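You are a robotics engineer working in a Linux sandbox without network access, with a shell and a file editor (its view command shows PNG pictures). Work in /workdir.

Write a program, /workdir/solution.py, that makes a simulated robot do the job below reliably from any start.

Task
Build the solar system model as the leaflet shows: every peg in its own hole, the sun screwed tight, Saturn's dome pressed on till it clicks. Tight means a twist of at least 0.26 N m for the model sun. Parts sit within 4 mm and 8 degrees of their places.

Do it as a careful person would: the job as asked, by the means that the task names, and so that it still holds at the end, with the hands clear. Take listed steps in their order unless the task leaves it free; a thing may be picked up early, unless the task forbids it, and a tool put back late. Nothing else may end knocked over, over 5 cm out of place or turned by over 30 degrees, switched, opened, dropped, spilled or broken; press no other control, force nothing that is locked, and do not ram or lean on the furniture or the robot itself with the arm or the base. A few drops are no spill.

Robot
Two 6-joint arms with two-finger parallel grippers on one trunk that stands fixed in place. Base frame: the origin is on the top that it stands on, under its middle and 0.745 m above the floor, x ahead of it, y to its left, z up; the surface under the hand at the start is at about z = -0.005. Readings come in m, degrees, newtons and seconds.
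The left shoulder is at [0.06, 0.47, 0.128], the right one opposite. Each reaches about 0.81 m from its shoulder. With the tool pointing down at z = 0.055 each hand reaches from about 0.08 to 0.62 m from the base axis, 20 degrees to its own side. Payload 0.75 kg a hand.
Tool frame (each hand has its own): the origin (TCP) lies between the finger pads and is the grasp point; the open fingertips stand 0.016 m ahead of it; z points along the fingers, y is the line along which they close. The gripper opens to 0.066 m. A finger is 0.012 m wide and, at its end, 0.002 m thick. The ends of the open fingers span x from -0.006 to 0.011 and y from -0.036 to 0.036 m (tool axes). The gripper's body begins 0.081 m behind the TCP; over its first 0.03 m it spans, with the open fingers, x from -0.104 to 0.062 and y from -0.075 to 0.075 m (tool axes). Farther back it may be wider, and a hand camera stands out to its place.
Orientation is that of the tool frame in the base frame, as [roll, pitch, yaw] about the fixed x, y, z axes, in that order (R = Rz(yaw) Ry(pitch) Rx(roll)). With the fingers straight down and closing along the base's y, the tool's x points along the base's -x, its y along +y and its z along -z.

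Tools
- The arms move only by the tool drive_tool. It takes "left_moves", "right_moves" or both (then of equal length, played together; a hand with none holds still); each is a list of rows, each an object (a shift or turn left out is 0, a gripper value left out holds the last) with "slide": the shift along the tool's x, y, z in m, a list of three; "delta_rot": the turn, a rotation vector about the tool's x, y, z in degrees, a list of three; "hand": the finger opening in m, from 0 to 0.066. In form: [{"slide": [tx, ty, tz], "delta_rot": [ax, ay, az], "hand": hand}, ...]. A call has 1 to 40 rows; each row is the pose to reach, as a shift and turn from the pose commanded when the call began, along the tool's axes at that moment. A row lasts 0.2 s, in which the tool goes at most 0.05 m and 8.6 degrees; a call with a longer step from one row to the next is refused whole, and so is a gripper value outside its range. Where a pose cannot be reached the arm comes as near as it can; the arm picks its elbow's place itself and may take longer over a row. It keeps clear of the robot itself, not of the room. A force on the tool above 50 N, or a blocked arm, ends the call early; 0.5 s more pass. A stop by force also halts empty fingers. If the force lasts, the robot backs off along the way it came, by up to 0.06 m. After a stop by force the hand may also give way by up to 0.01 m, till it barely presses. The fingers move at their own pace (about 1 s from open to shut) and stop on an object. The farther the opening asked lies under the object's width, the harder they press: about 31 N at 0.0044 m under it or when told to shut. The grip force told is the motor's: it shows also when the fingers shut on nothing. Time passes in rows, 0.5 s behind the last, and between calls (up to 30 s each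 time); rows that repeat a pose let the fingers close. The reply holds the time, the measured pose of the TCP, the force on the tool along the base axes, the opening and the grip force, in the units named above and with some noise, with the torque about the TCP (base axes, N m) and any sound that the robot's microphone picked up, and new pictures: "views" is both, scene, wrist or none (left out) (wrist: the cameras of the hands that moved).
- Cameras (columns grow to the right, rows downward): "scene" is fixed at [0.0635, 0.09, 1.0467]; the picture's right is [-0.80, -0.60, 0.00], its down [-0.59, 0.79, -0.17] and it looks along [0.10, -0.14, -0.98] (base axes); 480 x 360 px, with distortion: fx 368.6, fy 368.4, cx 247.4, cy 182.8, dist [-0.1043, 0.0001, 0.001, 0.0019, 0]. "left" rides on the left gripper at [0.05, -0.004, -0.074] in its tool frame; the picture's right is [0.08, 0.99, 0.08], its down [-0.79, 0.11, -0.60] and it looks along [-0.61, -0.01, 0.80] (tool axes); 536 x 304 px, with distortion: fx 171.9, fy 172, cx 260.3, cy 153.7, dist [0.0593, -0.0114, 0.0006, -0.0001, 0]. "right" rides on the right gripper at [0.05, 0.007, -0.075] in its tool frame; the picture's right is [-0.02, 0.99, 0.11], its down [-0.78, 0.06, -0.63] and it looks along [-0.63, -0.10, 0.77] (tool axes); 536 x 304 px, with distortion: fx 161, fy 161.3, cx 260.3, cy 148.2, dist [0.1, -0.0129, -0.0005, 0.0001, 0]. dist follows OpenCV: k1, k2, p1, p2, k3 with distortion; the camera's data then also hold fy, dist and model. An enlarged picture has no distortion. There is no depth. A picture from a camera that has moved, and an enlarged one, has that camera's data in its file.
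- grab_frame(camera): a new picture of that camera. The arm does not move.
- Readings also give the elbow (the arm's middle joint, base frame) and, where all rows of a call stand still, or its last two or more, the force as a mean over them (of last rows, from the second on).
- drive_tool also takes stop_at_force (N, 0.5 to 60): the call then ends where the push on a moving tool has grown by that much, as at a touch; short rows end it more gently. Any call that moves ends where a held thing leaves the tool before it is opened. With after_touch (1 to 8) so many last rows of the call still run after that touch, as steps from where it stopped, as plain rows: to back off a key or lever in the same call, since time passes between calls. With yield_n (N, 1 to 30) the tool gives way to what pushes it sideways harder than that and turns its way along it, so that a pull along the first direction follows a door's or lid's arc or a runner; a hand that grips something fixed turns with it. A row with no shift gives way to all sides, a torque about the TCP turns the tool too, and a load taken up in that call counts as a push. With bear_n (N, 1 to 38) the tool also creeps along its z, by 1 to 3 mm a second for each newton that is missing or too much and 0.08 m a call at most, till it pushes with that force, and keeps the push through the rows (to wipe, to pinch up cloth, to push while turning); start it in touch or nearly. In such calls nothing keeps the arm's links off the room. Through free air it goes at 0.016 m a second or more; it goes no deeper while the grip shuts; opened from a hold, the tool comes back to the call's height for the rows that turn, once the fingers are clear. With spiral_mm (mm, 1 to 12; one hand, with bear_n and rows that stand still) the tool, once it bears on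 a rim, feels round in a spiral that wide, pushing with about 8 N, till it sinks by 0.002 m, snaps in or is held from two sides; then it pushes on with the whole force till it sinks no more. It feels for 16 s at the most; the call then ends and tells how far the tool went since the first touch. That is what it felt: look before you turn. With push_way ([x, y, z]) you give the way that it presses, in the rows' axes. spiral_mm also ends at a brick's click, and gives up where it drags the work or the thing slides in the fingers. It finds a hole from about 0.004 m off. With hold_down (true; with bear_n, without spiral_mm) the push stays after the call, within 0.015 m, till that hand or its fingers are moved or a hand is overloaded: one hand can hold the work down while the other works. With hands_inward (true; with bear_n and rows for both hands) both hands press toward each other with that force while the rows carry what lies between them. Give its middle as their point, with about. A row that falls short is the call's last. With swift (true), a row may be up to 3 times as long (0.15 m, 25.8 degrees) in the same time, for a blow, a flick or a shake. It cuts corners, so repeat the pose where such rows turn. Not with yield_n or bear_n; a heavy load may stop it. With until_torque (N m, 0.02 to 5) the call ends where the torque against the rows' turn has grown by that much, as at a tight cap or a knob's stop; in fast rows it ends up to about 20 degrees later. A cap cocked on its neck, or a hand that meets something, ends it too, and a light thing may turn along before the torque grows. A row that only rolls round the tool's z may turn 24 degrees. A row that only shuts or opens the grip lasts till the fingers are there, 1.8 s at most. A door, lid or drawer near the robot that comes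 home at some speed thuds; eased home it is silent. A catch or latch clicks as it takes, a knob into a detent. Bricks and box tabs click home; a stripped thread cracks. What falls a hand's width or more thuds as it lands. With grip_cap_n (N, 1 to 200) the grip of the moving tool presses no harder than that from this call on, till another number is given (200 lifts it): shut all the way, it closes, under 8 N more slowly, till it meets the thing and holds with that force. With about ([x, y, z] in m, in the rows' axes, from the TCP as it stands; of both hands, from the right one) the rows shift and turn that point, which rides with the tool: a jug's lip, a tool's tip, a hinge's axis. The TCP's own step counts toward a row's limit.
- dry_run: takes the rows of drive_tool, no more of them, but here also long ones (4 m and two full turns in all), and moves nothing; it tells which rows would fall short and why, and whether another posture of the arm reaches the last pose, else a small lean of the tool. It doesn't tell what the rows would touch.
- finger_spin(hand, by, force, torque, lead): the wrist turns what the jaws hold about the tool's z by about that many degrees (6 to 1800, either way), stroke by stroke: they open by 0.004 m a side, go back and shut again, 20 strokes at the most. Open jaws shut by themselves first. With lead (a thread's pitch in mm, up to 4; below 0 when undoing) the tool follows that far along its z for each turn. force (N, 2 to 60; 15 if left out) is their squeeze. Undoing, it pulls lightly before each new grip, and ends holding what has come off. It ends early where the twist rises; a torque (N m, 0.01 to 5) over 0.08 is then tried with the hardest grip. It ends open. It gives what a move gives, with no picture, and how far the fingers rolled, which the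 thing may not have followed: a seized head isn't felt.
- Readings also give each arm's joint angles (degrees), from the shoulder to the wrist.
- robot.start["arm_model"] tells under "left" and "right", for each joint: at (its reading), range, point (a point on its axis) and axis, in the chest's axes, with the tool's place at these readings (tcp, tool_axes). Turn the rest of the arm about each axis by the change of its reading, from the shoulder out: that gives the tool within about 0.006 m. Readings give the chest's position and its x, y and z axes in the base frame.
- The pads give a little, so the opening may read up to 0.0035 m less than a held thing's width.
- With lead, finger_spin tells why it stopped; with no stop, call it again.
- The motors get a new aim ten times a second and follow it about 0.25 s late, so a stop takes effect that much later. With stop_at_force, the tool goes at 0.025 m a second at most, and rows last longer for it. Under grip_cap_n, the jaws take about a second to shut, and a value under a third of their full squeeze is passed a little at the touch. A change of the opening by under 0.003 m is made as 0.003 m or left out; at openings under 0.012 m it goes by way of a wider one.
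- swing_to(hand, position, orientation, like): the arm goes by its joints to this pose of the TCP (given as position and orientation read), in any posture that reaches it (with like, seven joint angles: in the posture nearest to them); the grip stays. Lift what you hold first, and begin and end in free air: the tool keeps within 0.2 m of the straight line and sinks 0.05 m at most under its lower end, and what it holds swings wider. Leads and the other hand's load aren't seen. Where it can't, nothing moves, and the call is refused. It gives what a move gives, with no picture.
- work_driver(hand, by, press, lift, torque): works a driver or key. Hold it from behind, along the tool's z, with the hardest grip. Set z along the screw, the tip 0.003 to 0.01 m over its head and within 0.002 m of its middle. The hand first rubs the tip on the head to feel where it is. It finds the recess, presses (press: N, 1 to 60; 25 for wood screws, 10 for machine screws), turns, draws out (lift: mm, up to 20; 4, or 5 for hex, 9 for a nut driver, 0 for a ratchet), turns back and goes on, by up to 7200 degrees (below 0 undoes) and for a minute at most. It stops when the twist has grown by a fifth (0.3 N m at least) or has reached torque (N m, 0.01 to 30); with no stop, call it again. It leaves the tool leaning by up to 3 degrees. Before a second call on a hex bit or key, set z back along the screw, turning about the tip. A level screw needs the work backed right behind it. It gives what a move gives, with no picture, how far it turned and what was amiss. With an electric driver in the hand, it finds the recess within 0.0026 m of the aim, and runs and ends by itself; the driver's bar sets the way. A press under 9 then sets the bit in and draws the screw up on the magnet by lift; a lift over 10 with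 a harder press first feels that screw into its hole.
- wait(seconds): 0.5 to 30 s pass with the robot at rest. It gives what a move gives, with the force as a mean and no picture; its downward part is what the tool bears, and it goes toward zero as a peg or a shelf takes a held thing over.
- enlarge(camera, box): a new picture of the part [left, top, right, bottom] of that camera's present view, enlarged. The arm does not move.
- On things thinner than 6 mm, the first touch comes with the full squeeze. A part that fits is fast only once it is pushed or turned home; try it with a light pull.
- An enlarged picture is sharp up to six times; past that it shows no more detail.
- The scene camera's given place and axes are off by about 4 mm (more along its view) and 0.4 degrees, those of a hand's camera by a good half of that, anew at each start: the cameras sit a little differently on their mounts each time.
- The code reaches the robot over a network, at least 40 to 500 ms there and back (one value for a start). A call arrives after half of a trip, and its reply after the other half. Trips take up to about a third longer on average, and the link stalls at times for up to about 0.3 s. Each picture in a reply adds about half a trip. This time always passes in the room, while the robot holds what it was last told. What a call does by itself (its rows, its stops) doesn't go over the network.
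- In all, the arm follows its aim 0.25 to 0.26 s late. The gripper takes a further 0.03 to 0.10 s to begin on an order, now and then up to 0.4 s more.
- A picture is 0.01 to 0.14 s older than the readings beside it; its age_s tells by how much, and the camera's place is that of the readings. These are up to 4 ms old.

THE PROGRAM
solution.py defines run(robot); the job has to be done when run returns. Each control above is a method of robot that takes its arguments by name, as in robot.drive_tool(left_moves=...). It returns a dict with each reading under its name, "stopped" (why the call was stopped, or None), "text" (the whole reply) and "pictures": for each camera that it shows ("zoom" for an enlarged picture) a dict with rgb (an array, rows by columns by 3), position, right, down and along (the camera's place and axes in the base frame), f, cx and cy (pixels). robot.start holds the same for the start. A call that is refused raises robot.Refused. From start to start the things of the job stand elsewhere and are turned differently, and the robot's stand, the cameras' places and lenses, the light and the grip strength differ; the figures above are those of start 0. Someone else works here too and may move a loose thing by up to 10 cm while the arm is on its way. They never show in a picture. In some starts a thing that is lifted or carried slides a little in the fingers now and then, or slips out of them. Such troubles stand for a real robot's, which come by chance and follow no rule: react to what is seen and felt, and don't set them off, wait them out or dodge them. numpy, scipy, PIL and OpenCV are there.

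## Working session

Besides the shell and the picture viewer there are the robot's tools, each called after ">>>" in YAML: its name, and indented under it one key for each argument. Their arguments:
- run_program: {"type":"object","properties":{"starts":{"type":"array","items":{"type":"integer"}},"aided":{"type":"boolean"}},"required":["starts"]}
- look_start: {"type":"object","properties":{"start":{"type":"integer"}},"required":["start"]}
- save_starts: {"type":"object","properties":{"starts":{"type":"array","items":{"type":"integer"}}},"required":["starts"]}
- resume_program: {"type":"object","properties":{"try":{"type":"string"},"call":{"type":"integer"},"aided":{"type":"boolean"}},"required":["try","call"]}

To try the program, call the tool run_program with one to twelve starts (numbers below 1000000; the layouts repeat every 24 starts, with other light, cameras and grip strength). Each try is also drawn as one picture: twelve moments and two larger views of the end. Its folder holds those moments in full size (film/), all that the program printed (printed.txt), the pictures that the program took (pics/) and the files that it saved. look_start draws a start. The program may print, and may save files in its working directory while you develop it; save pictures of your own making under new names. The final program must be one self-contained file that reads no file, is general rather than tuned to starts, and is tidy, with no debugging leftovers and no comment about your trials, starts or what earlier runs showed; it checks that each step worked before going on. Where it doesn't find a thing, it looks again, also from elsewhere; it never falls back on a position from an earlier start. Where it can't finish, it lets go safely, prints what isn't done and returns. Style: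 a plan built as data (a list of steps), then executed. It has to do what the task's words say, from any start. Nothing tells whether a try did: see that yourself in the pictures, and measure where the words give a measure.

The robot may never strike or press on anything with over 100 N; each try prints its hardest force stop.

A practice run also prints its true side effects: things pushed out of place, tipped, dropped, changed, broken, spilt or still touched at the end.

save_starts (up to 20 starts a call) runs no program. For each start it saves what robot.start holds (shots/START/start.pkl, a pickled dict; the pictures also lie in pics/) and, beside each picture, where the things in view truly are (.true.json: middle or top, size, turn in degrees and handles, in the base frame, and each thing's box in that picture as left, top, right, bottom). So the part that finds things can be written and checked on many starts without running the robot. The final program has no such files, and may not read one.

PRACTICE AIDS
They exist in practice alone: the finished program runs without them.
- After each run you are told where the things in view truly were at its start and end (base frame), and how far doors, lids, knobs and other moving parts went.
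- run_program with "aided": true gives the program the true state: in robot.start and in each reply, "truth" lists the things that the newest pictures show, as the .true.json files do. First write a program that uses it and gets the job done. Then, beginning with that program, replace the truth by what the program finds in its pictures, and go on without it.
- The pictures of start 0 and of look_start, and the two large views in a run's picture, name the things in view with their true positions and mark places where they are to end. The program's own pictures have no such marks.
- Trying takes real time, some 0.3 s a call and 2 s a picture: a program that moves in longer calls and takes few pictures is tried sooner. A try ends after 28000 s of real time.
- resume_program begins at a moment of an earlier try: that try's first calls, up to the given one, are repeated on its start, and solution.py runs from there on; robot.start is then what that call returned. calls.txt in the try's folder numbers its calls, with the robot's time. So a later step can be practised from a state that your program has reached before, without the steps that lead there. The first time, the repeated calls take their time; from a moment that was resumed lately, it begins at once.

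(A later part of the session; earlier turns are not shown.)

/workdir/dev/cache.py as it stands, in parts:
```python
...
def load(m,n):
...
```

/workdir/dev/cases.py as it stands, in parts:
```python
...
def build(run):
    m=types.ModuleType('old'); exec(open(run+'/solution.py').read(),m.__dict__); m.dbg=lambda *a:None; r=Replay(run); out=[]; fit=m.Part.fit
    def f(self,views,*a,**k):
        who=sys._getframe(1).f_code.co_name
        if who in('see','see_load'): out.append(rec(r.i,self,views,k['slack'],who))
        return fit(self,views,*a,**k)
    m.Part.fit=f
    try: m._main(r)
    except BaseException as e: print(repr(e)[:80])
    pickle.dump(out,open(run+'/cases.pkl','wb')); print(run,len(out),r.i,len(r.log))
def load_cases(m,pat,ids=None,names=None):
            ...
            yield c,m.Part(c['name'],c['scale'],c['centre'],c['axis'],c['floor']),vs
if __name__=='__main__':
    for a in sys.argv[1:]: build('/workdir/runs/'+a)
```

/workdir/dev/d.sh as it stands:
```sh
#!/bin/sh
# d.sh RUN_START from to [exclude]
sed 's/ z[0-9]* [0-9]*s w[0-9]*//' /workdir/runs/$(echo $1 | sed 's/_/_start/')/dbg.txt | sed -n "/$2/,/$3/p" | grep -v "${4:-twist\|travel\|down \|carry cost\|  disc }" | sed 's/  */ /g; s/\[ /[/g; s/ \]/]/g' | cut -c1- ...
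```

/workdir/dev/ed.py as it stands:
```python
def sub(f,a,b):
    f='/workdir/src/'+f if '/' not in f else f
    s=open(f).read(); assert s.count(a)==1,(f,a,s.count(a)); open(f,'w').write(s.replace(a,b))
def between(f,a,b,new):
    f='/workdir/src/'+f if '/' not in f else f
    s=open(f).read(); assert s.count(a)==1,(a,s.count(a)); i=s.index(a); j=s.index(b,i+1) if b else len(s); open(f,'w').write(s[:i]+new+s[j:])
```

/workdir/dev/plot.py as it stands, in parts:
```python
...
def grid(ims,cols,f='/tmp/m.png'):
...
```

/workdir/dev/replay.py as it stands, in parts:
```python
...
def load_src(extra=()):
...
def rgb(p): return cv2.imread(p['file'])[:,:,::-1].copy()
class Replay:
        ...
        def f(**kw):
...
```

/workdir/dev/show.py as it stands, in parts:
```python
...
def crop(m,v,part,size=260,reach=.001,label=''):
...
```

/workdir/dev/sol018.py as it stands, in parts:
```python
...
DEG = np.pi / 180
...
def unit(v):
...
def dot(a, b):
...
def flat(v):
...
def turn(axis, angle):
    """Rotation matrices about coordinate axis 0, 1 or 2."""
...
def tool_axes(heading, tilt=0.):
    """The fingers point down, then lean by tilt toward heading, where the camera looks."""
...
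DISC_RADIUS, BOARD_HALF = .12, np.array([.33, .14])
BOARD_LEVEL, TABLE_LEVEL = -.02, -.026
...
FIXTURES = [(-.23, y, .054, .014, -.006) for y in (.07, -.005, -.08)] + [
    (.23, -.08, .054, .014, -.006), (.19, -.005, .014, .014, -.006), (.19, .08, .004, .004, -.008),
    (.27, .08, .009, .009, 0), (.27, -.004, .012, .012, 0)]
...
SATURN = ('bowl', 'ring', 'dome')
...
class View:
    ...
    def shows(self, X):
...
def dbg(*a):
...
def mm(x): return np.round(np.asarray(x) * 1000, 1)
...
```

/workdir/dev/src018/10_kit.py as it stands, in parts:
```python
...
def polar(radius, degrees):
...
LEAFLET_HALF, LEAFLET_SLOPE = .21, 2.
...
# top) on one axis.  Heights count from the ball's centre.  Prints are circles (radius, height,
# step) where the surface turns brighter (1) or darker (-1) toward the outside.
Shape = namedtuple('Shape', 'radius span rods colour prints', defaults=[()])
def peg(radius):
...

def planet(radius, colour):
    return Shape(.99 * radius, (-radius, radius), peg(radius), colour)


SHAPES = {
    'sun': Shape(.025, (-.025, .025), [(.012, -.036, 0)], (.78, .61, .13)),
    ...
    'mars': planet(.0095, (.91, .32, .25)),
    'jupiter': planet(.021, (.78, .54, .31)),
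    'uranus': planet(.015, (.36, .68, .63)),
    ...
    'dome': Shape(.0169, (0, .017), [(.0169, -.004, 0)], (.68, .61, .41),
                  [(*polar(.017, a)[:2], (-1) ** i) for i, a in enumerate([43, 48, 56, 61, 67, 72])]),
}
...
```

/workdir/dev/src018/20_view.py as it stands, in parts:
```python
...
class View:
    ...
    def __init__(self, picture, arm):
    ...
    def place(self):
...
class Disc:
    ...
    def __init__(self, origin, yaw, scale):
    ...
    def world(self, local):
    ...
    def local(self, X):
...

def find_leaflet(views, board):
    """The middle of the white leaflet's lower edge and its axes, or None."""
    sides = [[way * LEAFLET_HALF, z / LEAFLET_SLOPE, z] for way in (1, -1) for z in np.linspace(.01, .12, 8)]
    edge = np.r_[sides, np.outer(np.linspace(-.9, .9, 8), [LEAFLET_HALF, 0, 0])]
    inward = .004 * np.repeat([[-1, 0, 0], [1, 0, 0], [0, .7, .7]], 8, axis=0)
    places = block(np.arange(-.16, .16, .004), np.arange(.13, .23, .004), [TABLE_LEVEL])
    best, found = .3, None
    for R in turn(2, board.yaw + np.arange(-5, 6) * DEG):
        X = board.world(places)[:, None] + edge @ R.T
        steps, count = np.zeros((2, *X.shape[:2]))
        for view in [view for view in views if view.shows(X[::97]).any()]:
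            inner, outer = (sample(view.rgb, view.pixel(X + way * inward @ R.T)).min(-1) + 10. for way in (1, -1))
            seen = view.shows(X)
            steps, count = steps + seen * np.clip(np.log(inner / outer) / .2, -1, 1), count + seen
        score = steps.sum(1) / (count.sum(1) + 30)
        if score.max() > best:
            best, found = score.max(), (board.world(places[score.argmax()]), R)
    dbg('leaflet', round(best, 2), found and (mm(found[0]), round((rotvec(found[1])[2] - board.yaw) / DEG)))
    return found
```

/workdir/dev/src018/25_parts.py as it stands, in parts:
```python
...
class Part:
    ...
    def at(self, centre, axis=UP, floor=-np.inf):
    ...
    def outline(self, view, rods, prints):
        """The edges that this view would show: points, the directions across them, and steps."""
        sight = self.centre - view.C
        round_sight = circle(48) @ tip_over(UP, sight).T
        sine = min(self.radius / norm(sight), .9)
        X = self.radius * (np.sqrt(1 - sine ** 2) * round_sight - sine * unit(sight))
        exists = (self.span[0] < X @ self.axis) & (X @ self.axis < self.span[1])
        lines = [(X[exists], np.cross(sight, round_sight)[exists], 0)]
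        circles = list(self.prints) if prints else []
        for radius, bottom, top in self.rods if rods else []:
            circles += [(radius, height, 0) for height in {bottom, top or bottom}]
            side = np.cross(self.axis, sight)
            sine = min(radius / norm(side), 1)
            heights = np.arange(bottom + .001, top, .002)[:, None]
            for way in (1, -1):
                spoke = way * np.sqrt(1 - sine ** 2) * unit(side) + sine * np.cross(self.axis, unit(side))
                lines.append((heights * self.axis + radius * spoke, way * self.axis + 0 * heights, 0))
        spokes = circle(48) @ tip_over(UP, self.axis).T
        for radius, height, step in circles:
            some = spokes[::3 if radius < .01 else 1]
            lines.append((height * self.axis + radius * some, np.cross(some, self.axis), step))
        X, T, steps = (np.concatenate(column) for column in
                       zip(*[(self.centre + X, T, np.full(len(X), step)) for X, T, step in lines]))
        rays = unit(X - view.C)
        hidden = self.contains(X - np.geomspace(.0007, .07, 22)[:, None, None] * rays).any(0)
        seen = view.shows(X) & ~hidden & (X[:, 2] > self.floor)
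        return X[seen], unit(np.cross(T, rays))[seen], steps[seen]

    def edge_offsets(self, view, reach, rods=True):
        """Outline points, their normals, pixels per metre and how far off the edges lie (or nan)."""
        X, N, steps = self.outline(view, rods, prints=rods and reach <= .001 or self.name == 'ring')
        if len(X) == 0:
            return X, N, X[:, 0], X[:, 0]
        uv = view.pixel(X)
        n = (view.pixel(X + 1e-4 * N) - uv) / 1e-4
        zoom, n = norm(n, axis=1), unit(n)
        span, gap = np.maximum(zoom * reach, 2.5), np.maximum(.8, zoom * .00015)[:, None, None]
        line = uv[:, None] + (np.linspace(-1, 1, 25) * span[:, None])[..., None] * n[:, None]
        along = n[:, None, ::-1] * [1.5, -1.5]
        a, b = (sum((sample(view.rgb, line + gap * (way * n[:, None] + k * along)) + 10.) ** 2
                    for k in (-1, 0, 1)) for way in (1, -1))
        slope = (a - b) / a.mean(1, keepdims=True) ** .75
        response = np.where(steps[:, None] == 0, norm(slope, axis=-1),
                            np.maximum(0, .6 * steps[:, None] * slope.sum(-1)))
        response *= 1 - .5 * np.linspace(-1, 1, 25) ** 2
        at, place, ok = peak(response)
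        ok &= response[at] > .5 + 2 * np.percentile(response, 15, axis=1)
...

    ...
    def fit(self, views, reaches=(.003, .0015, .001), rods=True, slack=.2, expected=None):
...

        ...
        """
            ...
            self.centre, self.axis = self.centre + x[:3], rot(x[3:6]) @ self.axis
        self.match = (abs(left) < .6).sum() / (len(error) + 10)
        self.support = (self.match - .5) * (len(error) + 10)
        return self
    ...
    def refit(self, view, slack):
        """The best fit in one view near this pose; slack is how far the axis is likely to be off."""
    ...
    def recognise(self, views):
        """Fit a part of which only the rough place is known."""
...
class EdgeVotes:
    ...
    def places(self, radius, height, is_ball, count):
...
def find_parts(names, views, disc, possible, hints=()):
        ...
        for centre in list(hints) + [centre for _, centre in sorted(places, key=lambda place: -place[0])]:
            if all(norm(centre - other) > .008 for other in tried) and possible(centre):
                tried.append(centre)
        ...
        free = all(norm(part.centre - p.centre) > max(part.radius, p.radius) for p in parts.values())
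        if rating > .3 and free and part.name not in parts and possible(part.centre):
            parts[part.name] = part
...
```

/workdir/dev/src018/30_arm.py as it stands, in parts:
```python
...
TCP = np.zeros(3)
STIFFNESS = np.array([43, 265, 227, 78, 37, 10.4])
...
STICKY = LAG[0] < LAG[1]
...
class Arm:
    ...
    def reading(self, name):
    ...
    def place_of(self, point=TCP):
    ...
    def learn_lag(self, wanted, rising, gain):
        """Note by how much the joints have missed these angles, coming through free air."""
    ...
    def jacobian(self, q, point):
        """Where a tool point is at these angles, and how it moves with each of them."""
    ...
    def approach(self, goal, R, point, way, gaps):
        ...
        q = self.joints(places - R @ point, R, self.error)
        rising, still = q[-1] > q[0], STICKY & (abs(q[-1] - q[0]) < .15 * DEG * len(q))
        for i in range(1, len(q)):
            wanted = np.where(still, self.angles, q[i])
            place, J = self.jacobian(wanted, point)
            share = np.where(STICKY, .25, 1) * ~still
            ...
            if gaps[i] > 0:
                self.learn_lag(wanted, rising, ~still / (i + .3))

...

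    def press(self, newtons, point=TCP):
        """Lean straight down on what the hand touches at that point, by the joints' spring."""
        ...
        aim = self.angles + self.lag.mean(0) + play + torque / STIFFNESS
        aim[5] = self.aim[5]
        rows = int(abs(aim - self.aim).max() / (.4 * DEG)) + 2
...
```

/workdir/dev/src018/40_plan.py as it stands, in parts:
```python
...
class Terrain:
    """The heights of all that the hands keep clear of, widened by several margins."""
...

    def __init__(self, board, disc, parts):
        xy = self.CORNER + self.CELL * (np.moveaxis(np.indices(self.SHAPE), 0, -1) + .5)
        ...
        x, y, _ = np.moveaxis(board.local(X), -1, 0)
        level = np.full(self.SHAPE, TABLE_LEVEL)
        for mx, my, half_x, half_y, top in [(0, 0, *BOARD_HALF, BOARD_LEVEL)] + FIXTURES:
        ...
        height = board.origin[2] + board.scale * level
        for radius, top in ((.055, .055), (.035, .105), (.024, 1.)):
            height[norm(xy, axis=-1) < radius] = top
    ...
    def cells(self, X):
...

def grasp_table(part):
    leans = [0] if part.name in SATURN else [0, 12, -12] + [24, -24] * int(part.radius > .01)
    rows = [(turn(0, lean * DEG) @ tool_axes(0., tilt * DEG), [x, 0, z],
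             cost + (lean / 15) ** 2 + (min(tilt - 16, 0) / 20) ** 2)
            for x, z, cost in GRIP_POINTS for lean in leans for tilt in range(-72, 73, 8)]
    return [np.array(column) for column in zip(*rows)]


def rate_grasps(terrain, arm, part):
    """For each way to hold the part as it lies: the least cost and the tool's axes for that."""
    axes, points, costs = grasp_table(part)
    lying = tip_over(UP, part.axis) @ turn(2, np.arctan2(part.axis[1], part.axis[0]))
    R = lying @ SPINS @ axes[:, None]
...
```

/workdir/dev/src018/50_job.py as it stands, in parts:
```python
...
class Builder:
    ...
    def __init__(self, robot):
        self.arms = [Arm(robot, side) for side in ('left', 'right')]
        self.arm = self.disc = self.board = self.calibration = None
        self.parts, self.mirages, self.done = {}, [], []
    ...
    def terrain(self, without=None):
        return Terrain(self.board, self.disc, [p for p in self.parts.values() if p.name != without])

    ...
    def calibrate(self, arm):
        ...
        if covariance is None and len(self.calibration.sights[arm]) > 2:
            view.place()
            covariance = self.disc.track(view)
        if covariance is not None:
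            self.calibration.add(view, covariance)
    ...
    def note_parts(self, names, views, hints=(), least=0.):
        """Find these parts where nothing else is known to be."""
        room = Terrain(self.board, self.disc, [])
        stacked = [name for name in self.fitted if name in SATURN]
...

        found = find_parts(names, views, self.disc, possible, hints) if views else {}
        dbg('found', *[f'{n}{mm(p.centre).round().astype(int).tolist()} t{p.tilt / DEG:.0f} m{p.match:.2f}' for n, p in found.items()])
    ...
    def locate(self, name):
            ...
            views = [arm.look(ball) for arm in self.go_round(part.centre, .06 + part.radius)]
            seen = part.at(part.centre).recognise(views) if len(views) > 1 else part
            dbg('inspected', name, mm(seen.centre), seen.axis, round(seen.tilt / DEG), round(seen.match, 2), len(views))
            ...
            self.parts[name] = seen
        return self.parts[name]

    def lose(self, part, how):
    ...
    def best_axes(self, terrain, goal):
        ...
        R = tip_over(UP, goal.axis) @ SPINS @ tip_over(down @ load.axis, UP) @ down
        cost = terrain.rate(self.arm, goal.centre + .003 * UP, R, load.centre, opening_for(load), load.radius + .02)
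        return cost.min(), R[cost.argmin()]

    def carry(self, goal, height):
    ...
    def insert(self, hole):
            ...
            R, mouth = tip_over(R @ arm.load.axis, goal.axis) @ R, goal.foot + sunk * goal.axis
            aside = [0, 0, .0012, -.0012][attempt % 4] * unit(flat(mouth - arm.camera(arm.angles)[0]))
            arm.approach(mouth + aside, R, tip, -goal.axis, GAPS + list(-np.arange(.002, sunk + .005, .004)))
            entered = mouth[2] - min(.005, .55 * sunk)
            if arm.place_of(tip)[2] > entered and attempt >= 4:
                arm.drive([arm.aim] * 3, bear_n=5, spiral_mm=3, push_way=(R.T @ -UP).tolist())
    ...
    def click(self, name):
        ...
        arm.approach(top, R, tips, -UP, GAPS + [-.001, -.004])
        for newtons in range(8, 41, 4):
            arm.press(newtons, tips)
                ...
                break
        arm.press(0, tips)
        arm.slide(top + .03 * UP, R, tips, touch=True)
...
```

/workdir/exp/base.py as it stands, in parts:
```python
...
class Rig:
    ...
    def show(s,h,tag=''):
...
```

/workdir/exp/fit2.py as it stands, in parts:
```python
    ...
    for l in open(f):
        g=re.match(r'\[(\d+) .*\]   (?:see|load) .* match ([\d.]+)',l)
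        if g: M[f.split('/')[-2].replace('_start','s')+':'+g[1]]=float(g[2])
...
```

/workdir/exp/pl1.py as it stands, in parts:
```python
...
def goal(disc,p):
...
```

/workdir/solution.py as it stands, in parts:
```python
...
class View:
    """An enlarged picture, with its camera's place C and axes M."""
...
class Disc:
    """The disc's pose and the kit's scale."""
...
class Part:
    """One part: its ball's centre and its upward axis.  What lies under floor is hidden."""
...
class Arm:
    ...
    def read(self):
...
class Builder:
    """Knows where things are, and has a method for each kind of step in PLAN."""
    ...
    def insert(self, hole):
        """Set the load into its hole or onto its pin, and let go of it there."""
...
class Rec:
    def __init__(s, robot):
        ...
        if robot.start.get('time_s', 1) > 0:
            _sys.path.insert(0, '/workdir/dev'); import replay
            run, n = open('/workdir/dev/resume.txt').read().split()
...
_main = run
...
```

```bash
cd /workdir && cat > dev/sets.py <<'E'
# replays a run with its own program and stores every multi-view set (note_parts, review)
import sys,os; sys.path.insert(0,'/workdir/dev')
from replay import *
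def pv(v): return dict(file=v.file,f=v.f,middle=v.middle,size=v.size,C=v.C,M=v.M,opening=v.opening,tool=v.tool)
def pp(p): return dict(name=p.name,scale=p.scale,centre=p.centre,axis=p.axis,floor=p.floor)
def build(run):
    m=types.ModuleType('old'); exec(open(run+'/solution.py').read(),m.__dict__); m.dbg=lambda *a:None; r=Replay(run); out=[]
    vi=m.View.__init__
    def init(s,pic,arm): vi(s,pic,arm); s.file=pic['file']
    m.View.__init__=init
    def state(b,kind,views,**k):
        d=lambda x:(x.origin,x.yaw,x.scale)
        out.append(dict(kind=kind,n=r.i,views=[pv(v) for v in views],disc=d(b.disc),board=d(b.board),parts=[pp(p) for p in b.parts.values()],done=list(b.done),**k))
    no=m.Builder.note_parts
    def note(b,names,views,*a,**k): state(b,'note',views,names=names); return no(b,names,views,*a,**k)
    m.Builder.note_parts=note
    sd=m.Builder.see_disc
    def see_disc(b,near):
        x=sd(b,near); f=sys._getframe(1)
        if f.f_code.co_name=='review': state(b,'review',f.f_locals['views'])
        return x
    m.Builder.see_disc=see_disc
    try: m._main(r)
    except BaseException as e: print(repr(e)[:80])
    pickle.dump(out,open(run+'/sets.pkl','wb')); print(run,[(o['kind'],o['n']) for o in out],r.i,len(r.log))
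def load_sets(m,pat,kind=None,ns=None):
    for run in sorted(glob.glob('/workdir/runs/'+pat+'*')):
        if not os.path.exists(run+'/sets.pkl'): continue
        for i,s in enumerate(pickle.load(open(run+'/sets.pkl','rb'))):
            if kind and s['kind']!=kind or ns and i not in ns and s['n'] not in ns: continue
            vs=[]
            for d in s['views']:
                v=m.View.__new__(m.View); v.__dict__.update(d); v.rgb=rgb(d); vs.append(v)
            b=m.Builder(Replay(run)); b.disc,b.board,b.done=m.Disc(*s['disc']),m.Disc(*s['board']),s['done']
            b.parts={p['name']:m.Part(**p) for p in s['parts']}; s['id']=run.split('/')[-1].replace('_start','s')+':%d'%s['n']
            yield s,b,vs
if __name__=='__main__':
    for a in sys.argv[1:]: build('/workdir/runs/'+a)
E
export OMP_NUM_THREADS=1
(nohup python3 dev/sets.py 018_start76 018_start72 018_start73 > /tmp/s1.txt 2>&1 &) ; (nohup python3 dev/sets.py 018_start81 018_start83 018_start74 > /tmp/s2.txt 2>&1 &); 
dev/d.sh 018_83 "STEP click" "end" "twist\|travel\|carry cost\|  disc " | tail -60
```

```text
[945] STEP click dome
[947] see dome [-0.5 0.2 0.4] foot [-0.5 0.2 0.4] tilt 2.3 match 0.83
[950] down 18.0 [0.3 -0.2 -1.1] [0.3, 1.2, 1.6] [1 0 0 0 0 1]
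[951] down 13.0 [0.1 -0.4 0.] [0.9, 1.0, 1.8] [1 0 0 0 0 1]
[952] down 8.0 [0.1 0.2 1.] [1.1, 0.8, 3.5] [1 0 0 0 0 1]
[953] down 3.0 [0.7 0.1 0.8] [0.6, 1.7, 2.6] [1 0 0 0 0 1]
[954] down -1.0 [0.7 0.5 1.1] [2.0, 1.7, 4.0] [1 0 0 0 0 1]
[955] down -4.0 [1.4 1.6 4.1] [2.3, 2.0, 6.4] [1 0 0 0 0 1]
[956] press 8 [0.6 0.5 -0.6] [2.8, 3.8, 12.0] 
[957] press 12 [0.4 -2.9 -1.] [2.3, 1.5, 17.4] 
[958] press 16 [-1.7 -5.9 -1.4] [0.8, 2.1, 20.0] 
[959] press 20 [-3.2 -9.6 -2.5] [2.9, 5.2, 24.5] 
[962] TROUBLE the dome did not click
[962] STEP click dome
[964] see dome [-1. 1.7 -0.4] foot [-0.9 1.6 -0.4] tilt 0.4 match 0.81
[967] down 18.0 [-0.8 0.5 -0.] [0.9, -0.3, 3.1] [1 0 0 0 0 1]
[968] down 13.0 [-0.9 -0.1 -0.1] [-0.1, 0.9, 2.2] [1 0 0 0 0 1]
[969] down 8.0 [0.8 -1.3 -1.4] [1.8, 1.3, 2.4] [1 0 0 0 0 1]
[970] down 3.0 [-0.2 -0.3 0.3] [0.6, 0.2, 2.8] [1 0 0 0 0 1]
[971] down -1.0 [0.5 0.6 2.] [1.2, 2.1, 2.9] [1 0 0 0 0 1]
[972] down -4.0 [1.1 1.6 4.9] [0.9, 0.6, 6.3] [1 0 0 0 0 1]
[973] press 8 [0.3 -0.1 -0.4] [0.1, 0.2, 12.0] 
[974] press 12 [-0.5 -2.5 -0.6] [0.1, 0.0, 16.8] 
[975] press 16 [-2.4 -6. -1.4] [-1.2, -1.9, 20.9] 
[976] >> drive_tool None | heard: snap
[976] press 20 [-5. -9.9 -2.7] [-1.6, -1.5, 23.5] snap
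[979] STEP review model
[998] review sun [0.1 -0.1 -7.3] 0.87
[998] review venus [0.1 -0.3 -1.2] 0.86
[998] review mercury [-0.2 -0.1 -1.2] 0.76
[998] review mars [-0. 0.8 -0.1] 0.72
[998] review moon [-0.6 -0.4 -0.5] 0.64
[998] review earth [-0. 0.1 -1.2] 0.8
[998] review neptune [0.3 -0.2 -1.4] 0.77
[998] review uranus [-0. -0.1 -1.] 0.81
[998] review jupiter [2. -2. -1.4] 0.57
[998] review ring [0.7 -0.7 -1.2] 0.79
[998] review dome [-0.4 -0.1 -1.7] 0.79
[999] end
```

```bash
cd /workdir && grep -h "heard" runs/01[5678]*/dbg.txt | sed 's/.*heard/heard/' | sort | uniq -c; for s in 72 76 81; do dev/d.sh 018_$s "STEP click" "STEP review" "twist\|travel\|carry cost\|  disc \|>>\|down [0-9][0-9]" | head -14; done
```

```text
      6 heard: snap
[1126] STEP click dome
[1129] see dome [0.2 0.1 0.1] foot [0.2 0.1 0.1] tilt 0.1 match 0.93
[1134] down 8.0 [-0.4 0.5 -1.] [0.5, 0.0, 3.0] [1 0 0 0 0 1]
[1135] down 3.0 [0.6 0.1 0.5] [1.4, 0.7, 3.3] [1 0 0 0 0 1]
[1136] down -1.0 [0.7 0.3 1.1] [1.2, 0.3, 2.7] [1 0 0 0 0 1]
[1137] down -4.0 [1.7 1.3 2.5] [2.3, 2.5, 6.3] [1 0 0 0 0 1]
[1138] press 8 [2.1 0.7 -1.8] [0.3, 0.2, 10.6] 
[1139] press 12 [2.1 0.7 -1.8] [1.0, 2.2, 13.2] 
[1140] press 16 [1.6 -0.6 -3.] [-0.7, -1.5, 18.9] snap
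[1143] STEP review model
[991] STEP click dome
[993] see dome [-0.5 -0.8 0.2] foot [-0.5 -0.8 0.2] tilt 3.3 match 0.88
[998] down 8.0 [0. 0.4 0.4] [0.6, 1.0, 2.1] [1 0 0 0 0 1]
[999] down 3.0 [-0.1 0.2 0.1] [0.6, 0.4, 2.3] [1 0 0 0 0 1]
[1000] down -1.0 [-0.1 0.1 0.] [0.9, 0.8, 2.3] [1 0 0 0 0 1]
[1001] down -4.0 [0.6 0.9 3.] [-2.1, -0.1, 4.1] [1 0 0 0 0 1]
[1002] press 8 [0.5 0.6 -1.5] [0.8, 1.4, 10.7] 
[1003] press 12 [-0.7 -0.7 -1.7] [-0.3, 0.0, 16.6] 
[1004] press 16 [-1.7 -1.8 -2.1] [2.0, 2.6, 20.5] 
[1005] press 20 [-3.1 -3.5 -3.1] [1.9, 3.3, 23.7] snap
[1008] STEP review model
[886] STEP click dome
[889] see dome [-0.3 -0.6 -0.1] foot [-0.3 -0.6 -0.1] tilt 0.2 match 0.86
[894] down 8.0 [-0.8 -0.2 0.1] [0.7, 0.8, 2.6] [1 0 0 0 0 1]
[895] down 3.0 [-0.1 -0.6 -1.6] [-1.8, -2.3, 0.7] [1 0 0 0 0 1]
[896] down -1.0 [0.3 -0.4 0.9] [0.1, -0.5, 3.6] [1 0 0 0 0 1]
[897] down -4.0 [1.2 1.1 3.7] [0.4, 0.7, 5.8] [1 0 0 0 0 1]
[898] press 8 [0.7 -0.2 -1.7] [-0.4, 1.1, 12.3] snap
[901] STEP review model
```

```bash
cd /workdir && cat > /tmp/e.py <<'E'
from ed import *
# dome grip
between('40_plan.py','def grasp_table','def rate_grasps','''def grasp_table(part):
    leans = [0] if part.name in SATURN else [0, 12, -12] + [24, -24] * int(part.radius > .01)
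    rows = [(turn(0, lean * DEG) @ tool_axes(0., tilt * DEG), [x, 0, z],
             cost + (lean / 15) ** 2 + (min(tilt - 16, 0) / 20) ** 2)
            for x, z, cost in GRIP_POINTS for lean in leans for tilt in range(-72, 73, 8)]
    if part.name == 'dome':    # the fingertips have to stay above the ring
        rows = [(tool_axes(0., tilt * DEG), [x, 0, .013], cost + abs(tilt) / 8)
                for x, _, cost in GRIP_POINTS for tilt in (-8, 0, 8)]
    return [np.array(column) for column in zip(*rows)]


''')
# leaflet
sub('40_plan.py','def __init__(self, board, disc, parts):','def __init__(self, board, leaflet, disc, parts):')
between('40_plan.py','        level = np.full(self.SHAPE, TABLE_LEVEL)','        for radius, top in ((.055','''        on_board = (abs(x) < BOARD_HALF[0]) & (abs(y) < BOARD_HALF[1])
        level = np.where(on_board, BOARD_LEVEL, TABLE_LEVEL)
        level[norm(disc.local(X)[..., :2], axis=-1) < DISC_RADIUS] = 0
        along, behind, _ = np.moveaxis((X - leaflet.middle) @ leaflet.axes, -1, 0)
        card = np.minimum(LEAFLET_SLOPE * (behind + .008), 10 * (leaflet.half + .035 - abs(along)))
        clutter = np.minimum(x - .39, .11)
        level = np.maximum(level, TABLE_LEVEL + np.maximum(np.minimum(card, .28), clutter))
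        self.ground = board.origin[2] + board.scale * level
        for mx, my, half_x, half_y, top in FIXTURES:
            level[(abs(x - mx) < half_x) & (abs(y - my) < half_y)] = top
        height = board.origin[2] + board.scale * level
''')
sub('20_view.py','''def find_leaflet(views, board):
    """The middle of the white leaflet's lower edge and its axes, or None."""''','''Leaflet = namedtuple('Leaflet', 'middle axes half')


def find_leaflet(views, board):
    """The white leaflet's lower edge.  If it does not show, all behind the board is taken for it."""''')
sub('20_view.py','best, found = .3, None','best, found = .3, Leaflet(board.world([0, .17, TABLE_LEVEL]), turn(2, board.yaw), BOARD_HALF[0])')
sub('20_view.py','(board.world(places[score.argmax()]), R)','Leaflet(board.world(places[score.argmax()]), R, board.scale * LEAFLET_HALF)')
sub('50_job.py','self.arm = self.disc = self.board = self.calibration = None','self.arm = self.disc = self.board = self.leaflet = self.calibration = None')
sub('50_job.py','return Terrain(self.board, self.disc, [p for p in self.parts.values() if p.name != without])','''parts = [part for part in self.parts.values() if part.name != without]
        return Terrain(self.board, self.leaflet, self.disc, parts)''')
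sub('50_job.py','''            view.place()
        self.note_parts(''','''            view.place()
        self.leaflet = find_leaflet(views, self.board)
        self.note_parts(''')
between('50_job.py','        room = Terrain(','        found = find_parts','''        terrain = self.terrain()
        stacked = [name for name in self.fitted if name in SATURN]
        taken = self.mirages + [part for part in self.parts.values() if part.name not in names + stacked]

        def possible(part):
            lowest = terrain.ground[terrain.cells(part.centre)] + min(part.radius, part.length) - .004
            return part.centre[2] > lowest and all(norm(part.centre - p.centre) > p.radius for p in taken)

''')
sub('25_parts.py','and possible(centre):','and possible(part.at(centre)):')
sub('25_parts.py','and possible(part.centre):','and possible(part):')
# press
between('30_arm.py','    def press(','        aim[5] = self.aim[5]','''    def press(self, newtons, point=TCP, shift=TCP):
        """Lean straight down on what the hand touches at that point, by the joints' spring."""
        J = self.jacobian(self.angles, point)[1]
        torque = -newtons * J[2]
        play = (self.lag[1] - self.lag[0]) / 2 * np.tanh(torque / .3)
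        aim = self.angles + self.lag.mean(0) + play + torque / STIFFNESS + np.linalg.pinv(J) @ shift
''')
between('50_job.py','        for newtons in range(8, 41, 4):','        arm.press(0, tips)','''        anchor = top
        for newtons in range(8, 41, 4):
            arm.press(newtons, tips, flat(anchor - arm.place_of(tips)))
            dbg('  press', newtons, mm(arm.place_of(tips) - top), arm.reading('ft_force'), arm.heard)
            drift = arm.place_of(tips) - top
            anchor = anchor - .7 * drift
            if 'snap' in arm.heard or norm(drift) > .009:
                break
''')
# approach
sub('30_arm.py','''        rising, still = q[-1] > q[0], STICKY & (abs(q[-1] - q[0]) < .15 * DEG * len(q))
''','''        rising, pace = q[-1] > q[0], abs(q[-1] - q[0]) / len(q)
        still = STICKY & (pace < np.where(pace == pace[1:3].min(), .25, .15) * DEG)
''')
sub('30_arm.py','''            wanted = np.where(still, self.angles, q[i])
''','''            before = self.angles
            wanted = np.where(still, before, q[i])
''')
sub('30_arm.py','''                self.learn_lag(wanted, rising, ~still / (i + .3))''','''                waiting = STICKY & (abs(self.angles - before) < .05 * DEG) & (rising == (before > wanted))
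                self.learn_lag(wanted, rising, ~(still | waiting) / (i + .3))''')
sub('50_job.py','''load.radius + .02)
        return cost.min(), R[cost.argmin()]''','''load.radius + .02)
        cost += .6 * (1 + R[..., 0] @ flat(self.disc.origin - goal.centre) / .1).clip(0, 2) ** 2    # the camera's view of the disc
        return cost.min(), R[cost.argmin()]''')
sub('50_job.py','and attempt >= 4:','and attempt >= 2:')
sub('50_job.py','aside = [0, 0, .0012, -.0012][attempt % 4] *','aside = .0012 * (attempt > 3) * (-1) ** attempt *')
between('50_job.py','            seen = part.at(part.centre).recognise(views) if','        return self.parts[name]','''            if len(views) > 1:
                self.parts[name] = part.at(part.centre).recognise(views)
                dbg('inspected', name, mm(self.parts[name].centre), self.parts[name].axis, round(self.parts[name].match, 2), len(views))
                if self.parts[name].match < .45:
                    self.mirages.append(part)
                    self.lose(part, 'did not show from nearby')
''')
E
PYTHONPATH=dev python3 /tmp/e.py; cat exp/jup.py; cat /tmp/s1.txt /tmp/s2.txt
```

```text
import sys; sys.path.insert(0,'/workdir/dev')
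from cases import *; import plot
m=load_src(); P=[]
for name,lo in (('jupiter',-50),('dome',-14)):
  S=[]
  for c,p,vs in load_cases(m,'018',None,[name]):
    v=vs[0]
    if c['who']!='see': continue
    q=p.refit(v,.02)
    if q.match<.6: continue
    lat=np.arange(lo,88,.5)*m.DEG; h=m.unit(m.flat(v.C-q.centre)); X=q.centre+q.radius*(np.cos(lat)[:,None]*h+np.sin(lat)[:,None]*m.UP)
    vis=m.dot(m.unit(v.C-X),m.unit(X-q.centre))>.1; I=m.sample(v.rgb,v.pixel(X)[None])[0][:,2].astype(float); g=np.convolve(np.gradient(np.log(I+10)),np.ones(3),'same')*vis
    e=[(round(lat[i]/m.DEG,1)*1,'+' if g[i]<0 else '-') for i in range(3,len(g)-3) if abs(g[i])==abs(g[i-3:i+4]).max() and abs(g[i])>.1]
    print(name,c['id'],round(q.match,2),*[f'{a}{b}' for a,b in e])
```

```bash
cd /workdir && cat > /tmp/e.py <<'E'
from ed import *
between('10_kit.py','def planet(radius, colour):','SHAPES = {','''def stripes(radius, latitudes):
    """The edges of dark stripes round a ball, from the top down."""
    return [(*polar(radius, degrees)[:2], -(-1) ** i) for i, degrees in enumerate(latitudes)]


def planet(radius, colour, latitudes=()):
    return Shape(.99 * radius, (-radius, radius), peg(radius), colour, stripes(radius, latitudes))


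''')
sub('10_kit.py',"[(*polar(.017, a)[:2], (-1) ** i) for i, a in enumerate([43, 48, 56, 61, 67, 72])]","stripes(.017, [72, 67, 61, 56, 48, 43, 36, 32, 24, 20.5])")
E
PYTHONPATH=dev python3 /tmp/e.py; export OMP_NUM_THREADS=1; python3 exp/jup.py | cut -c1-150 | head -24
```

```text
jupiter 018s72:865 0.71 -23.0- -17.0+ -0.5- 6.0+ 21.5- 31.5+ 45.0- 54.0+ 62.5+ 68.0- 78.0+
jupiter 018s74:1065 0.76 -0.5- 6.5+ 14.0- 21.5- 32.0+ 45.0- 54.0+ 79.0+
jupiter 018s76:670 0.66 -16.0+ -0.5- 6.5+ 17.5+ 21.5- 32.0+ 36.0- 39.0- 42.0- 45.0- 54.5+ 66.0+ 67.5- 71.5- 79.0-
jupiter 018s81:605 0.62 -4.5+ -1.5- 5.5+ 21.0- 31.5+ 44.5- 54.0+ 57.0+ 58.5- 61.0- 68.0- 71.5- 81.0+
jupiter 018s81:632 0.67 -15.5+ -1.0- 6.0+ 11.5- 21.0- 31.5+ 35.0+ 45.0- 54.0+ 59.0+ 61.5+ 65.5- 69.0- 74.0+ 76.5+ 80.0+ 82.5+
jupiter 018s83:633 0.63 -15.0+ -1.0- 5.5+ 21.0- 31.5+ 45.0- 54.0+ 60.5- 67.0+ 74.0+
jupiter 018s83:679 0.72 -12.0+ -7.5+ 3.5- 9.5+ 15.5- 25.0- 35.0+ 48.5- 57.5+ 61.5+ 70.0- 80.0- 81.5+
dome 018s72:933 0.8 20.5+ 24.0- 32.0+ 36.0- 43.0+ 48.0- 56.0+ 61.0- 67.0+ 72.0-
dome 018s72:1099 0.84 20.0+ 23.5- 31.5+ 36.0- 42.5+ 47.5- 56.0+ 60.5- 67.0+ 72.0-
dome 018s72:1126 0.84 20.5+ 24.0- 32.0+ 36.0- 43.0+ 48.0- 56.0+ 61.0- 67.0+ 72.0-
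dome 018s72:1129 0.84 20.5+ 23.5- 31.5+ 36.0- 43.0+ 48.0- 56.0+ 61.0- 67.0+ 72.0-
dome 018s74:1164 0.86 20.0+ 23.5- 31.5+ 36.0- 43.0+ 48.0- 56.0+ 61.0- 67.0+ 72.0-
dome 018s74:1321 0.88 20.5+ 23.5- 31.5+ 36.0- 43.0+ 48.0- 56.0+ 60.5- 67.0+ 72.0-
dome 018s74:1349 0.85 17.5+ 21.0- 29.0+ 33.5- 40.5+ 45.5- 53.0+ 58.0- 64.5+ 69.5-
dome 018s76:805 0.8 20.0+ 23.5- 32.0+ 36.0- 42.5+ 48.0- 56.0+ 61.0- 67.5+ 72.5-
dome 018s76:963 0.74 21.0+ 24.0- 32.0+ 36.5- 43.5+ 48.5- 56.5+ 61.0- 68.5- 72.5+
dome 018s76:991 0.83 17.5+ 20.5- 28.5+ 33.0- 40.5+ 45.0- 53.0+ 58.0- 64.5+ 69.0-
dome 018s76:993 0.84 20.5+ 23.5- 31.5+ 36.0- 43.0+ 47.5- 56.0+ 60.5- 67.0+ 72.0-
dome 018s81:700 0.8 20.5+ 24.0- 31.5+ 36.0- 43.0+ 48.0- 56.0+ 61.0- 67.5+ 72.0-
dome 018s81:858 0.83 20.5+ 24.0- 31.5+ 36.0- 43.0+ 48.0- 56.0+ 61.0- 67.0+ 72.0-
dome 018s81:886 0.84 20.0+ 23.5- 31.5+ 36.0- 42.5+ 47.5- 55.5+ 60.5- 67.0+ 72.0-
dome 018s81:889 0.82 20.5+ 24.0- 32.0+ 36.5- 43.0+ 48.0- 56.0+ 61.0- 67.5+ 72.5-
dome 018s83:749 0.81 20.5+ 23.5- 31.5+ 36.0- 43.0+ 48.0- 56.0+ 61.0- 67.5+ 72.5-
dome 018s83:906 0.82 20.5+ 23.5- 31.5+ 36.0- 43.0+ 48.0- 56.0+ 61.0- 67.0+ 72.0-
```

```bash
cd /workdir && cat > /tmp/e.py <<'E'
from ed import *
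sub('10_kit.py','''from the top down."""
    return [(*polar(radius, degrees)[:2], -(-1) ** i)''','''from the bottom up."""
    return [(*polar(radius, degrees)[:2], (-1) ** i)''')
sub('10_kit.py',"[72, 67, 61, 56, 48, 43, 36, 32, 24, 20.5]","[20.5, 23.7, 31.7, 36, 43, 48, 56, 61, 67, 72]")
sub('10_kit.py',"planet(.021, (.78, .54, .31))","planet(.021, (.78, .54, .31), [-16, -.7, 6, 21.3, 31.5, 45, 54])")
sub('10_kit.py',"toward the outside.","away from its top.")
sub('25_parts.py',"prints=rods and reach <= .001 or self.name == 'ring')","prints=reach <= .002 or self.name != 'dome')")
sub('25_parts.py',"self.match = (abs(left) < .6).sum()","self.match = (abs(left) < max(.6, 35 * self.radius)).sum()")
E
PYTHONPATH=dev python3 /tmp/e.py; export OMP_NUM_THREADS=1; cat > exp/fit3.py <<'E'
import sys,re; sys.path.insert(0,'/workdir/dev')
from cases import *; import show,plot
m=load_src(); M={}; out=[]
for f in glob.glob('/workdir/runs/'+sys.argv[1]+'*/dbg.txt'):
    for l in open(f):
        g=re.match(r'\[(\d+) .*\]   (?:see|load) .* match ([\d.]+)',l)
        if g: M[f.split('/')[-2].replace('_start','s')+':'+g[1]]=float(g[2])
for c,p,vs in load_cases(m,sys.argv[1],None,sys.argv[3:]):
    if sys.argv[2] not in (c['who'],'all'): continue
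    q=p.refit(vs[0],c['slack']); out.append((q.match,show.crop(m,vs[0],q,size=380,reach=.0007,label=c['id'])))
    print(c['id'],c['who'][-4:],c['name'][:3],M.get(c['id']),round(q.match,2),m.mm(q.centre-p.centre),m.mm(q.foot-p.foot),round(q.tilt/m.DEG,1))
out.sort(key=lambda o:o[0]); plot.grid([o[1] for o in out[:8]],4)
E
python3 exp/fit3.py 018 all jupiter | sed 's/  */ /g'; cat /tmp/s1.txt /tmp/s2.txt
```

```text
018s72:838 see jup 0.52 0.74 [ 0.7 -0.2 -0.3] [ 0.8 0. -0.3] 0.3
018s72:846 load jup 0.82 0.78 [0.2 0.3 0.6] [-0.3 0.3 0.6] 0.9
018s72:850 load jup 0.74 0.73 [ 0.1 -0.4 -0.2] [-0.3 -0.1 -0.2] 1.1
018s72:865 see jup 0.71 0.76 [ 0.4 -0.3 -1.2] [ 0.5 -0.2 -1.2] 0.2
018s74:632 see jup 0.43 0.75 [ 0.9 -0.5 -1.6] [ 0.2 -0.1 -1.6] 0.5
018s74:835 see jup 0.44 0.77 [ 0.5 -0.7 -1.7] [ 0.2 -0.5 -1.7] 0.6
018s74:1038 see jup 0.47 0.78 [-0.5 -0.1 -1.6] [-0.7 -0. -1.6] 0.6
018s74:1046 load jup 0.56 0.74 [0. 0.4 4.1] [ 0.9 -0.5 4.1] 1.0
018s74:1050 load jup 0.63 0.69 [-0.9 1.5 1.4] [0. 0.1 1.4] 1.6
018s74:1065 see jup 0.76 0.72 [ 0.1 0.3 -0.7] [ 0.4 0.1 -0.7] 0.4
018s76:608 see jup 0.56 0.78 [-0.4 -0.2 -0.5] [-0.4 0.1 -0.5] 0.1
018s76:616 load jup 0.75 0.77 [0.2 1. 1.2] [-0. 1.3 1.2] 0.5
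018s76:621 load jup 0.71 0.79 [-0.8 0.3 -1.7] [-1.1 -0.2 -1.7] 1.5
018s76:632 load jup 0.76 0.82 [0.8 0.5 0.3] [-0.3 -1.4 0.3] 2.6
018s76:644 load jup 0.76 0.78 [ 0.2 0.8 -0.3] [-0.3 0.3 -0.3] 0.5
018s76:655 load jup 0.79 0.75 [ 0.1 0.1 -0.1] [-0.4 -0.1 -0.1] 0.5
018s76:670 see jup 0.66 0.74 [ 0.2 0.7 -1.2] [ 0.2 0.9 -1.2] 0.3
018s81:605 see jup 0.62 0.8 [ 0.3 0.2 -0.2] [ 0.2 -0.2 -0.2] 0.3
018s81:613 load jup 0.67 0.81 [ 0.2 0.2 -0.2] [ 0.5 0.1 -0.2] 0.5
018s81:617 load jup 0.75 0.7 [ 0.3 -0.5 -0.1] [ 0.2 -0.2 -0.1] 0.5
018s81:632 see jup 0.67 0.7 [ 0.1 0.1 -0.7] [ 0.4 -0. -0.7] 0.3
018s83:633 see jup 0.63 0.77 [ 0.2 0.2 -0. ] [ 0.7 0.2 -0. ] 0.5
018s83:641 load jup 0.72 0.71 [ 0.2 -0.2 1.5] [-0.6 0.1 1.4] 0.6
018s83:645 load jup 0.76 0.73 [ 0.6 -0.4 -1.2] [ 0.3 -0.1 -1.2] 0.4
018s83:654 load jup 0.82 0.76 [ 0.2 -0.9 0.1] [-1.6 1.8 0.1] 2.8
018s83:664 load jup 0.77 0.78 [ 0.5 -0. -0.9] [-1.7 3.7 -0.7] 4.2
018s83:679 see jup 0.72 0.77 [ 1.9 -2.1 -1.3] [ 0. 0.5 -1.2] 3.7
AttributeError("'NoneType' object has no attribute 'n'")
/workdir/runs/018_start76 [('note', 189)] 192 1723
AttributeError("'NoneType' object has no attribute 'n'")
/workdir/runs/018_start72 [('note', 189)] 192 1178
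AttributeError("'NoneType' object has no attribute 'n'")
/workdir/runs/018_start73 [('note', 189)] 201 790
AttributeError("'NoneType' object has no attribute 'n'")
/workdir/runs/018_start81 [('note', 189)] 202 1616
AttributeError("'NoneType' object has no attribute 'n'")
/workdir/runs/018_start83 [('note', 189)] 192 1000
AttributeError("'NoneType' object has no attribute 'n'")
/workdir/runs/018_start74 [('note', 189)] 192 1370
```

View /tmp/m.png

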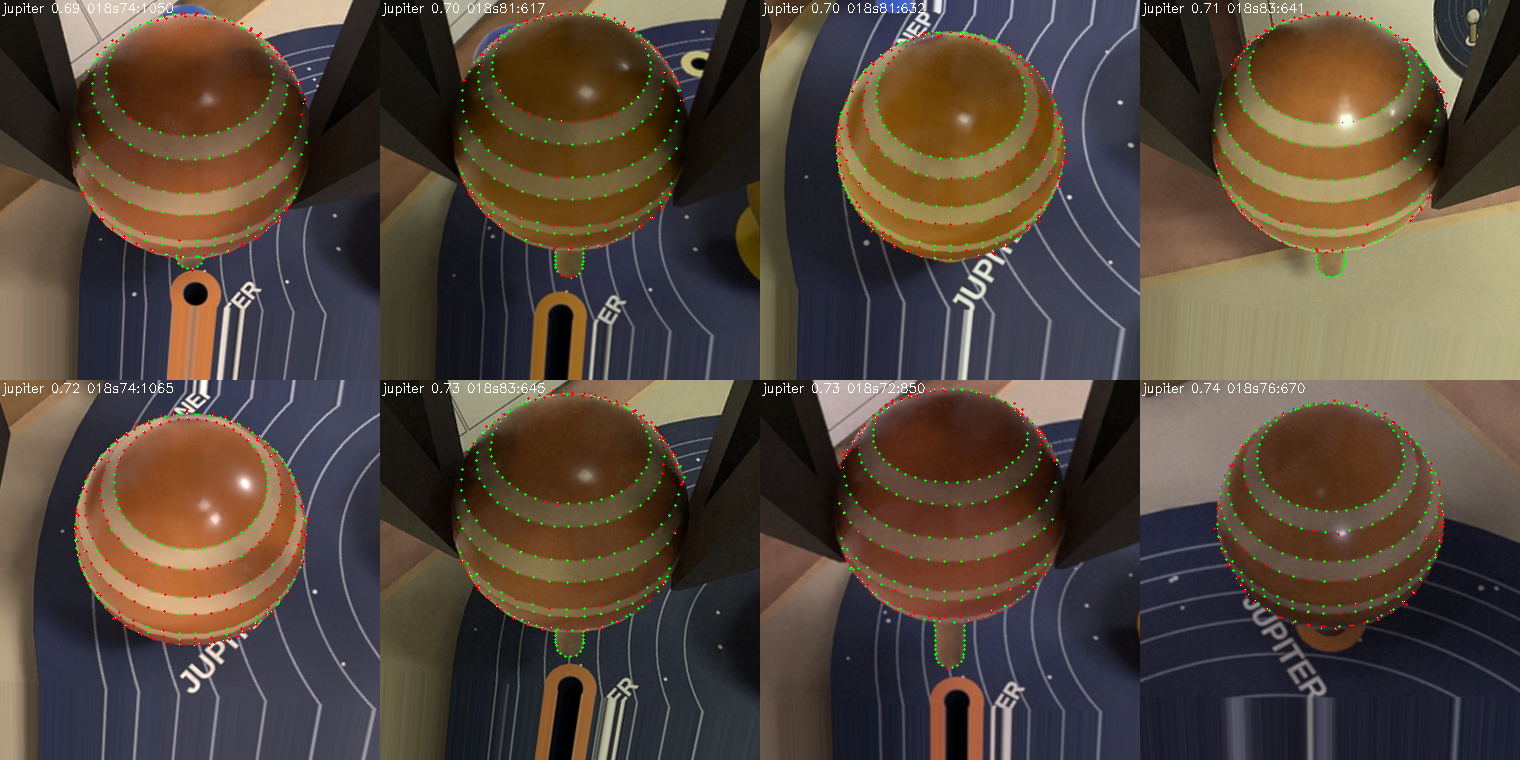

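```bash
cd /workdir && export OMP_NUM_THREADS=1; sed -i 's/r=Replay(run); out=\[\]$/r=Replay(run); out=[]; m.Part.refit=m._refit/' dev/sets.py
(nohup python3 dev/sets.py 018_start76 018_start72 018_start73 > /tmp/s1.txt 2>&1 &) ; (nohup python3 dev/sets.py 018_start81 018_start83 018_start74 > /tmp/s2.txt 2>&1 &)
cat > /tmp/e.py <<'E'
from ed import *
sub('25_parts.py',"""        seen = view.shows(X) & ~hidden & (X[:, 2] > self.floor)
""","""        grazing = (steps != 0) & (self.span[1] > 0) & (dot(unit(X - self.centre), rays) > -.35)
        seen = view.shows(X) & ~hidden & ~grazing & (X[:, 2] > self.floor)
""")
E
PYTHONPATH=dev python3 /tmp/e.py; python3 exp/fit3.py 018 see dome sun | sed 's/  */ /g' | awk '{printf "%s %s %s>%s; ", $1,$3,$4,$5}'; sleep 400; cat /tmp/s1.txt /tmp/s2.txt
```

```text
018s72:192 sun 0.76>0.82; 018s72:216 sun 0.82>0.82; 018s72:221 sun 0.52>0.52; 018s72:235 sun 0.76>0.76; 018s72:241 sun 0.81>0.81; 018s72:255 sun 0.5>0.52; 018s72:261 sun 0.78>0.79; 018s72:275 sun 0.72>0.74; 018s72:281 sun 0.6>0.62; 018s72:327 sun 0.76>0.76; 018s72:333 sun 0.72>0.72; 018s72:375 sun 0.78>0.79; 018s72:933 dom 0.89>0.91; 018s72:1099 dom 0.94>0.96; 018s72:1126 dom 0.91>0.93; 018s72:1129 dom 0.93>0.95; 018s73:201 sun 0.84>0.88; 018s73:225 sun 0.87>0.88; 018s73:230 sun 0.45>0.47; 018s73:251 sun 0.81>0.81; 018s73:265 sun 0.78>0.79; 018s73:271 sun 0.74>0.76; 018s73:285 sun 0.72>0.72; 018s73:291 sun 0.78>0.78; 018s73:338 sun 0.76>0.81; 018s73:344 sun 0.76>0.78; 018s73:371 sun 0.76>0.76; 018s74:192 sun 0.76>0.78; 018s74:216 sun 0.8>0.82; 018s74:222 sun 0.79>0.79; 018s74:236 sun 0.74>0.77; 018s74:242 sun 0.74>0.78; 018s74:256 sun 0.74>0.76; 018s74:262 sun 0.62>0.66; 018s74:276 sun 0.76>0.76; 018s74:282 sun 0.78>0.78; 018s74:360 sun 0.79>0.79; 018s74:1164 dom 0.88>0.92;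 018s74:1321 dom 0.96>0.97; 018s74:1349 dom 0.91>0.93; 018s76:192 sun 0.75>0.77; 018s76:216 sun 0.78>0.81; 018s76:221 sun 0.76>0.78; 018s76:235 sun 0.79>0.81; 018s76:241 sun 0.71>0.72; 018s76:255 sun 0.78>0.78; 018s76:261 sun 0.72>0.72; 018s76:275 sun 0.76>0.78; 018s76:281 sun 0.71>0.72; 018s76:358 sun 0.78>0.78; 018s76:805 dom 0.83>0.91; 018s76:963 dom 0.61>0.88; 018s76:991 dom 0.91>0.96; 018s76:993 dom 0.88>0.94; 018s81:202 sun 0.87>0.89; 018s81:226 sun 0.88>0.88; 018s81:231 sun 0.72>0.74; 018s81:245 sun 0.76>0.78; 018s81:251 sun 0.78>0.79; 018s81:265 sun 0.78>0.79; 018s81:271 sun 0.79>0.79; 018s81:292 sun 0.71>0.71; 018s81:298 sun 0.72>0.74; 018s81:350 sun 0.78>0.79; 018s81:700 dom 0.81>0.89; 018s81:858 dom 0.91>0.96; 018s81:886 dom 0.9>0.95; 018s81:889 dom 0.86>0.48; 018s83:192 sun 0.8>0.83; 018s83:216 sun 0.82>0.82; 018s83:222 sun 0.76>0.78; 018s83:236 sun 0.78>0.78; 018s83:242 sun 0.81>0.81; 018s83:256 sun 0.78>0.78; 018s83:262 sun 0.79>0.81; 018s83:276 sun 0.74>0.78; 018s83:282 sun 0.74>0.79; 018s83:379 sun 0.66>0.66; 018s83:749 dom 0.85>0.91; 018s83:906 dom 0.84>0.93; 018s83:945 dom 0.78>0.91; 018s83:947 dom 0.83>0.94; 018s83:964 dom 0.81>0.92; Trouble: the dome does not go into its place
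Trouble: the dome is out of its place
Trouble: the dome is nowhere to be seen
Trouble: the dome is nowhere to be seen
Trouble: the dome is nowhere to be seen
Trouble: the dome is nowhere to be seen
Not done: fit dome, click dome, review model
/workdir/runs/018_start76 [('note', 189), ('note', 961), ('review', 1025), ('note', 1057), ('note', 1224), ('note', 1390), ('note', 1556), ('note', 1722)] 1722 1723
Trouble: the mercury is not where it was
Trouble: the dome does not go into its place
The model is built.
/workdir/runs/018_start72 [('note', 189), ('note', 462), ('note', 629), ('note', 1097), ('review', 1176)] 1177 1178
Trouble: the sun is not where it was
Trouble: the venus did not show from nearby
Trouble: the venus did not show from nearby
Trouble: the venus is nowhere to be seen
Trouble: the hands cannot get at the venus
Trouble: the hands cannot get at the venus
Not done: fit venus, fit mercury, fit mars, fit moon, fit earth, fit neptune, fit uranus, fit jupiter, fit bowl, fit ring, fit dome, click dome, review model
/workdir/runs/018_start73 [('note', 189), ('note', 247), ('note', 408), ('note', 451), ('note', 618), ('note', 784)] 789 790
Trouble: the dome does not go into its place
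Trouble: the dome is out of its place
Trouble: the dome is nowhere to be seen
Trouble: the dome is nowhere to be seen
Trouble: the dome is nowhere to be seen
Trouble: the dome is nowhere to be seen
Not done: fit dome, click dome, review model
/workdir/runs/018_start81 [('note', 189), ('note', 855), ('review', 918), ('note', 950), ('note', 1117), ('note', 1283), ('note', 1449), ('note', 1615)] 1615 1616
Trouble: the dome does not go into its place
Trouble: the dome did not click
The model is built.
/workdir/runs/018_start83 [('note', 189), ('note', 904), ('review', 998)] 999 1000
Trouble: the jupiter is not where it was
Trouble: the jupiter is not where it was
Trouble: the dome does not go into its place
The model is built.
/workdir/runs/018_start74 [('note', 189), ('note', 665), ('note', 832), ('note', 868), ('note', 1035), ('note', 1319), ('review', 1368)] 1369 1370
```

```bash
cd /workdir && export OMP_NUM_THREADS=1; python3 exp/fit2.py 018 018s81:889 018s72:221 018s72:255 018s73:230 | sed 's/  */ /g'
```

```text
435 [0.4802 0.56 0.637 0.69 0.74 0.78 ]
018s72:221 sun 0.52 0.52 [ 0.2 -0.1 0.1] [ 0.2 -0.1 0.1]
018s72:255 sun 0.5 0.52 [ 0.2 0. -1.7] [ 0.2 0. -1.7]
018s73:230 sun 0.45 0.47 [0.2 0.1 0.2] [0.2 0.1 0.2]
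018s81:889 dome 0.86 0.48 [-0.3 -0.7 0.3] [-0.2 -0.7 0.3]
```

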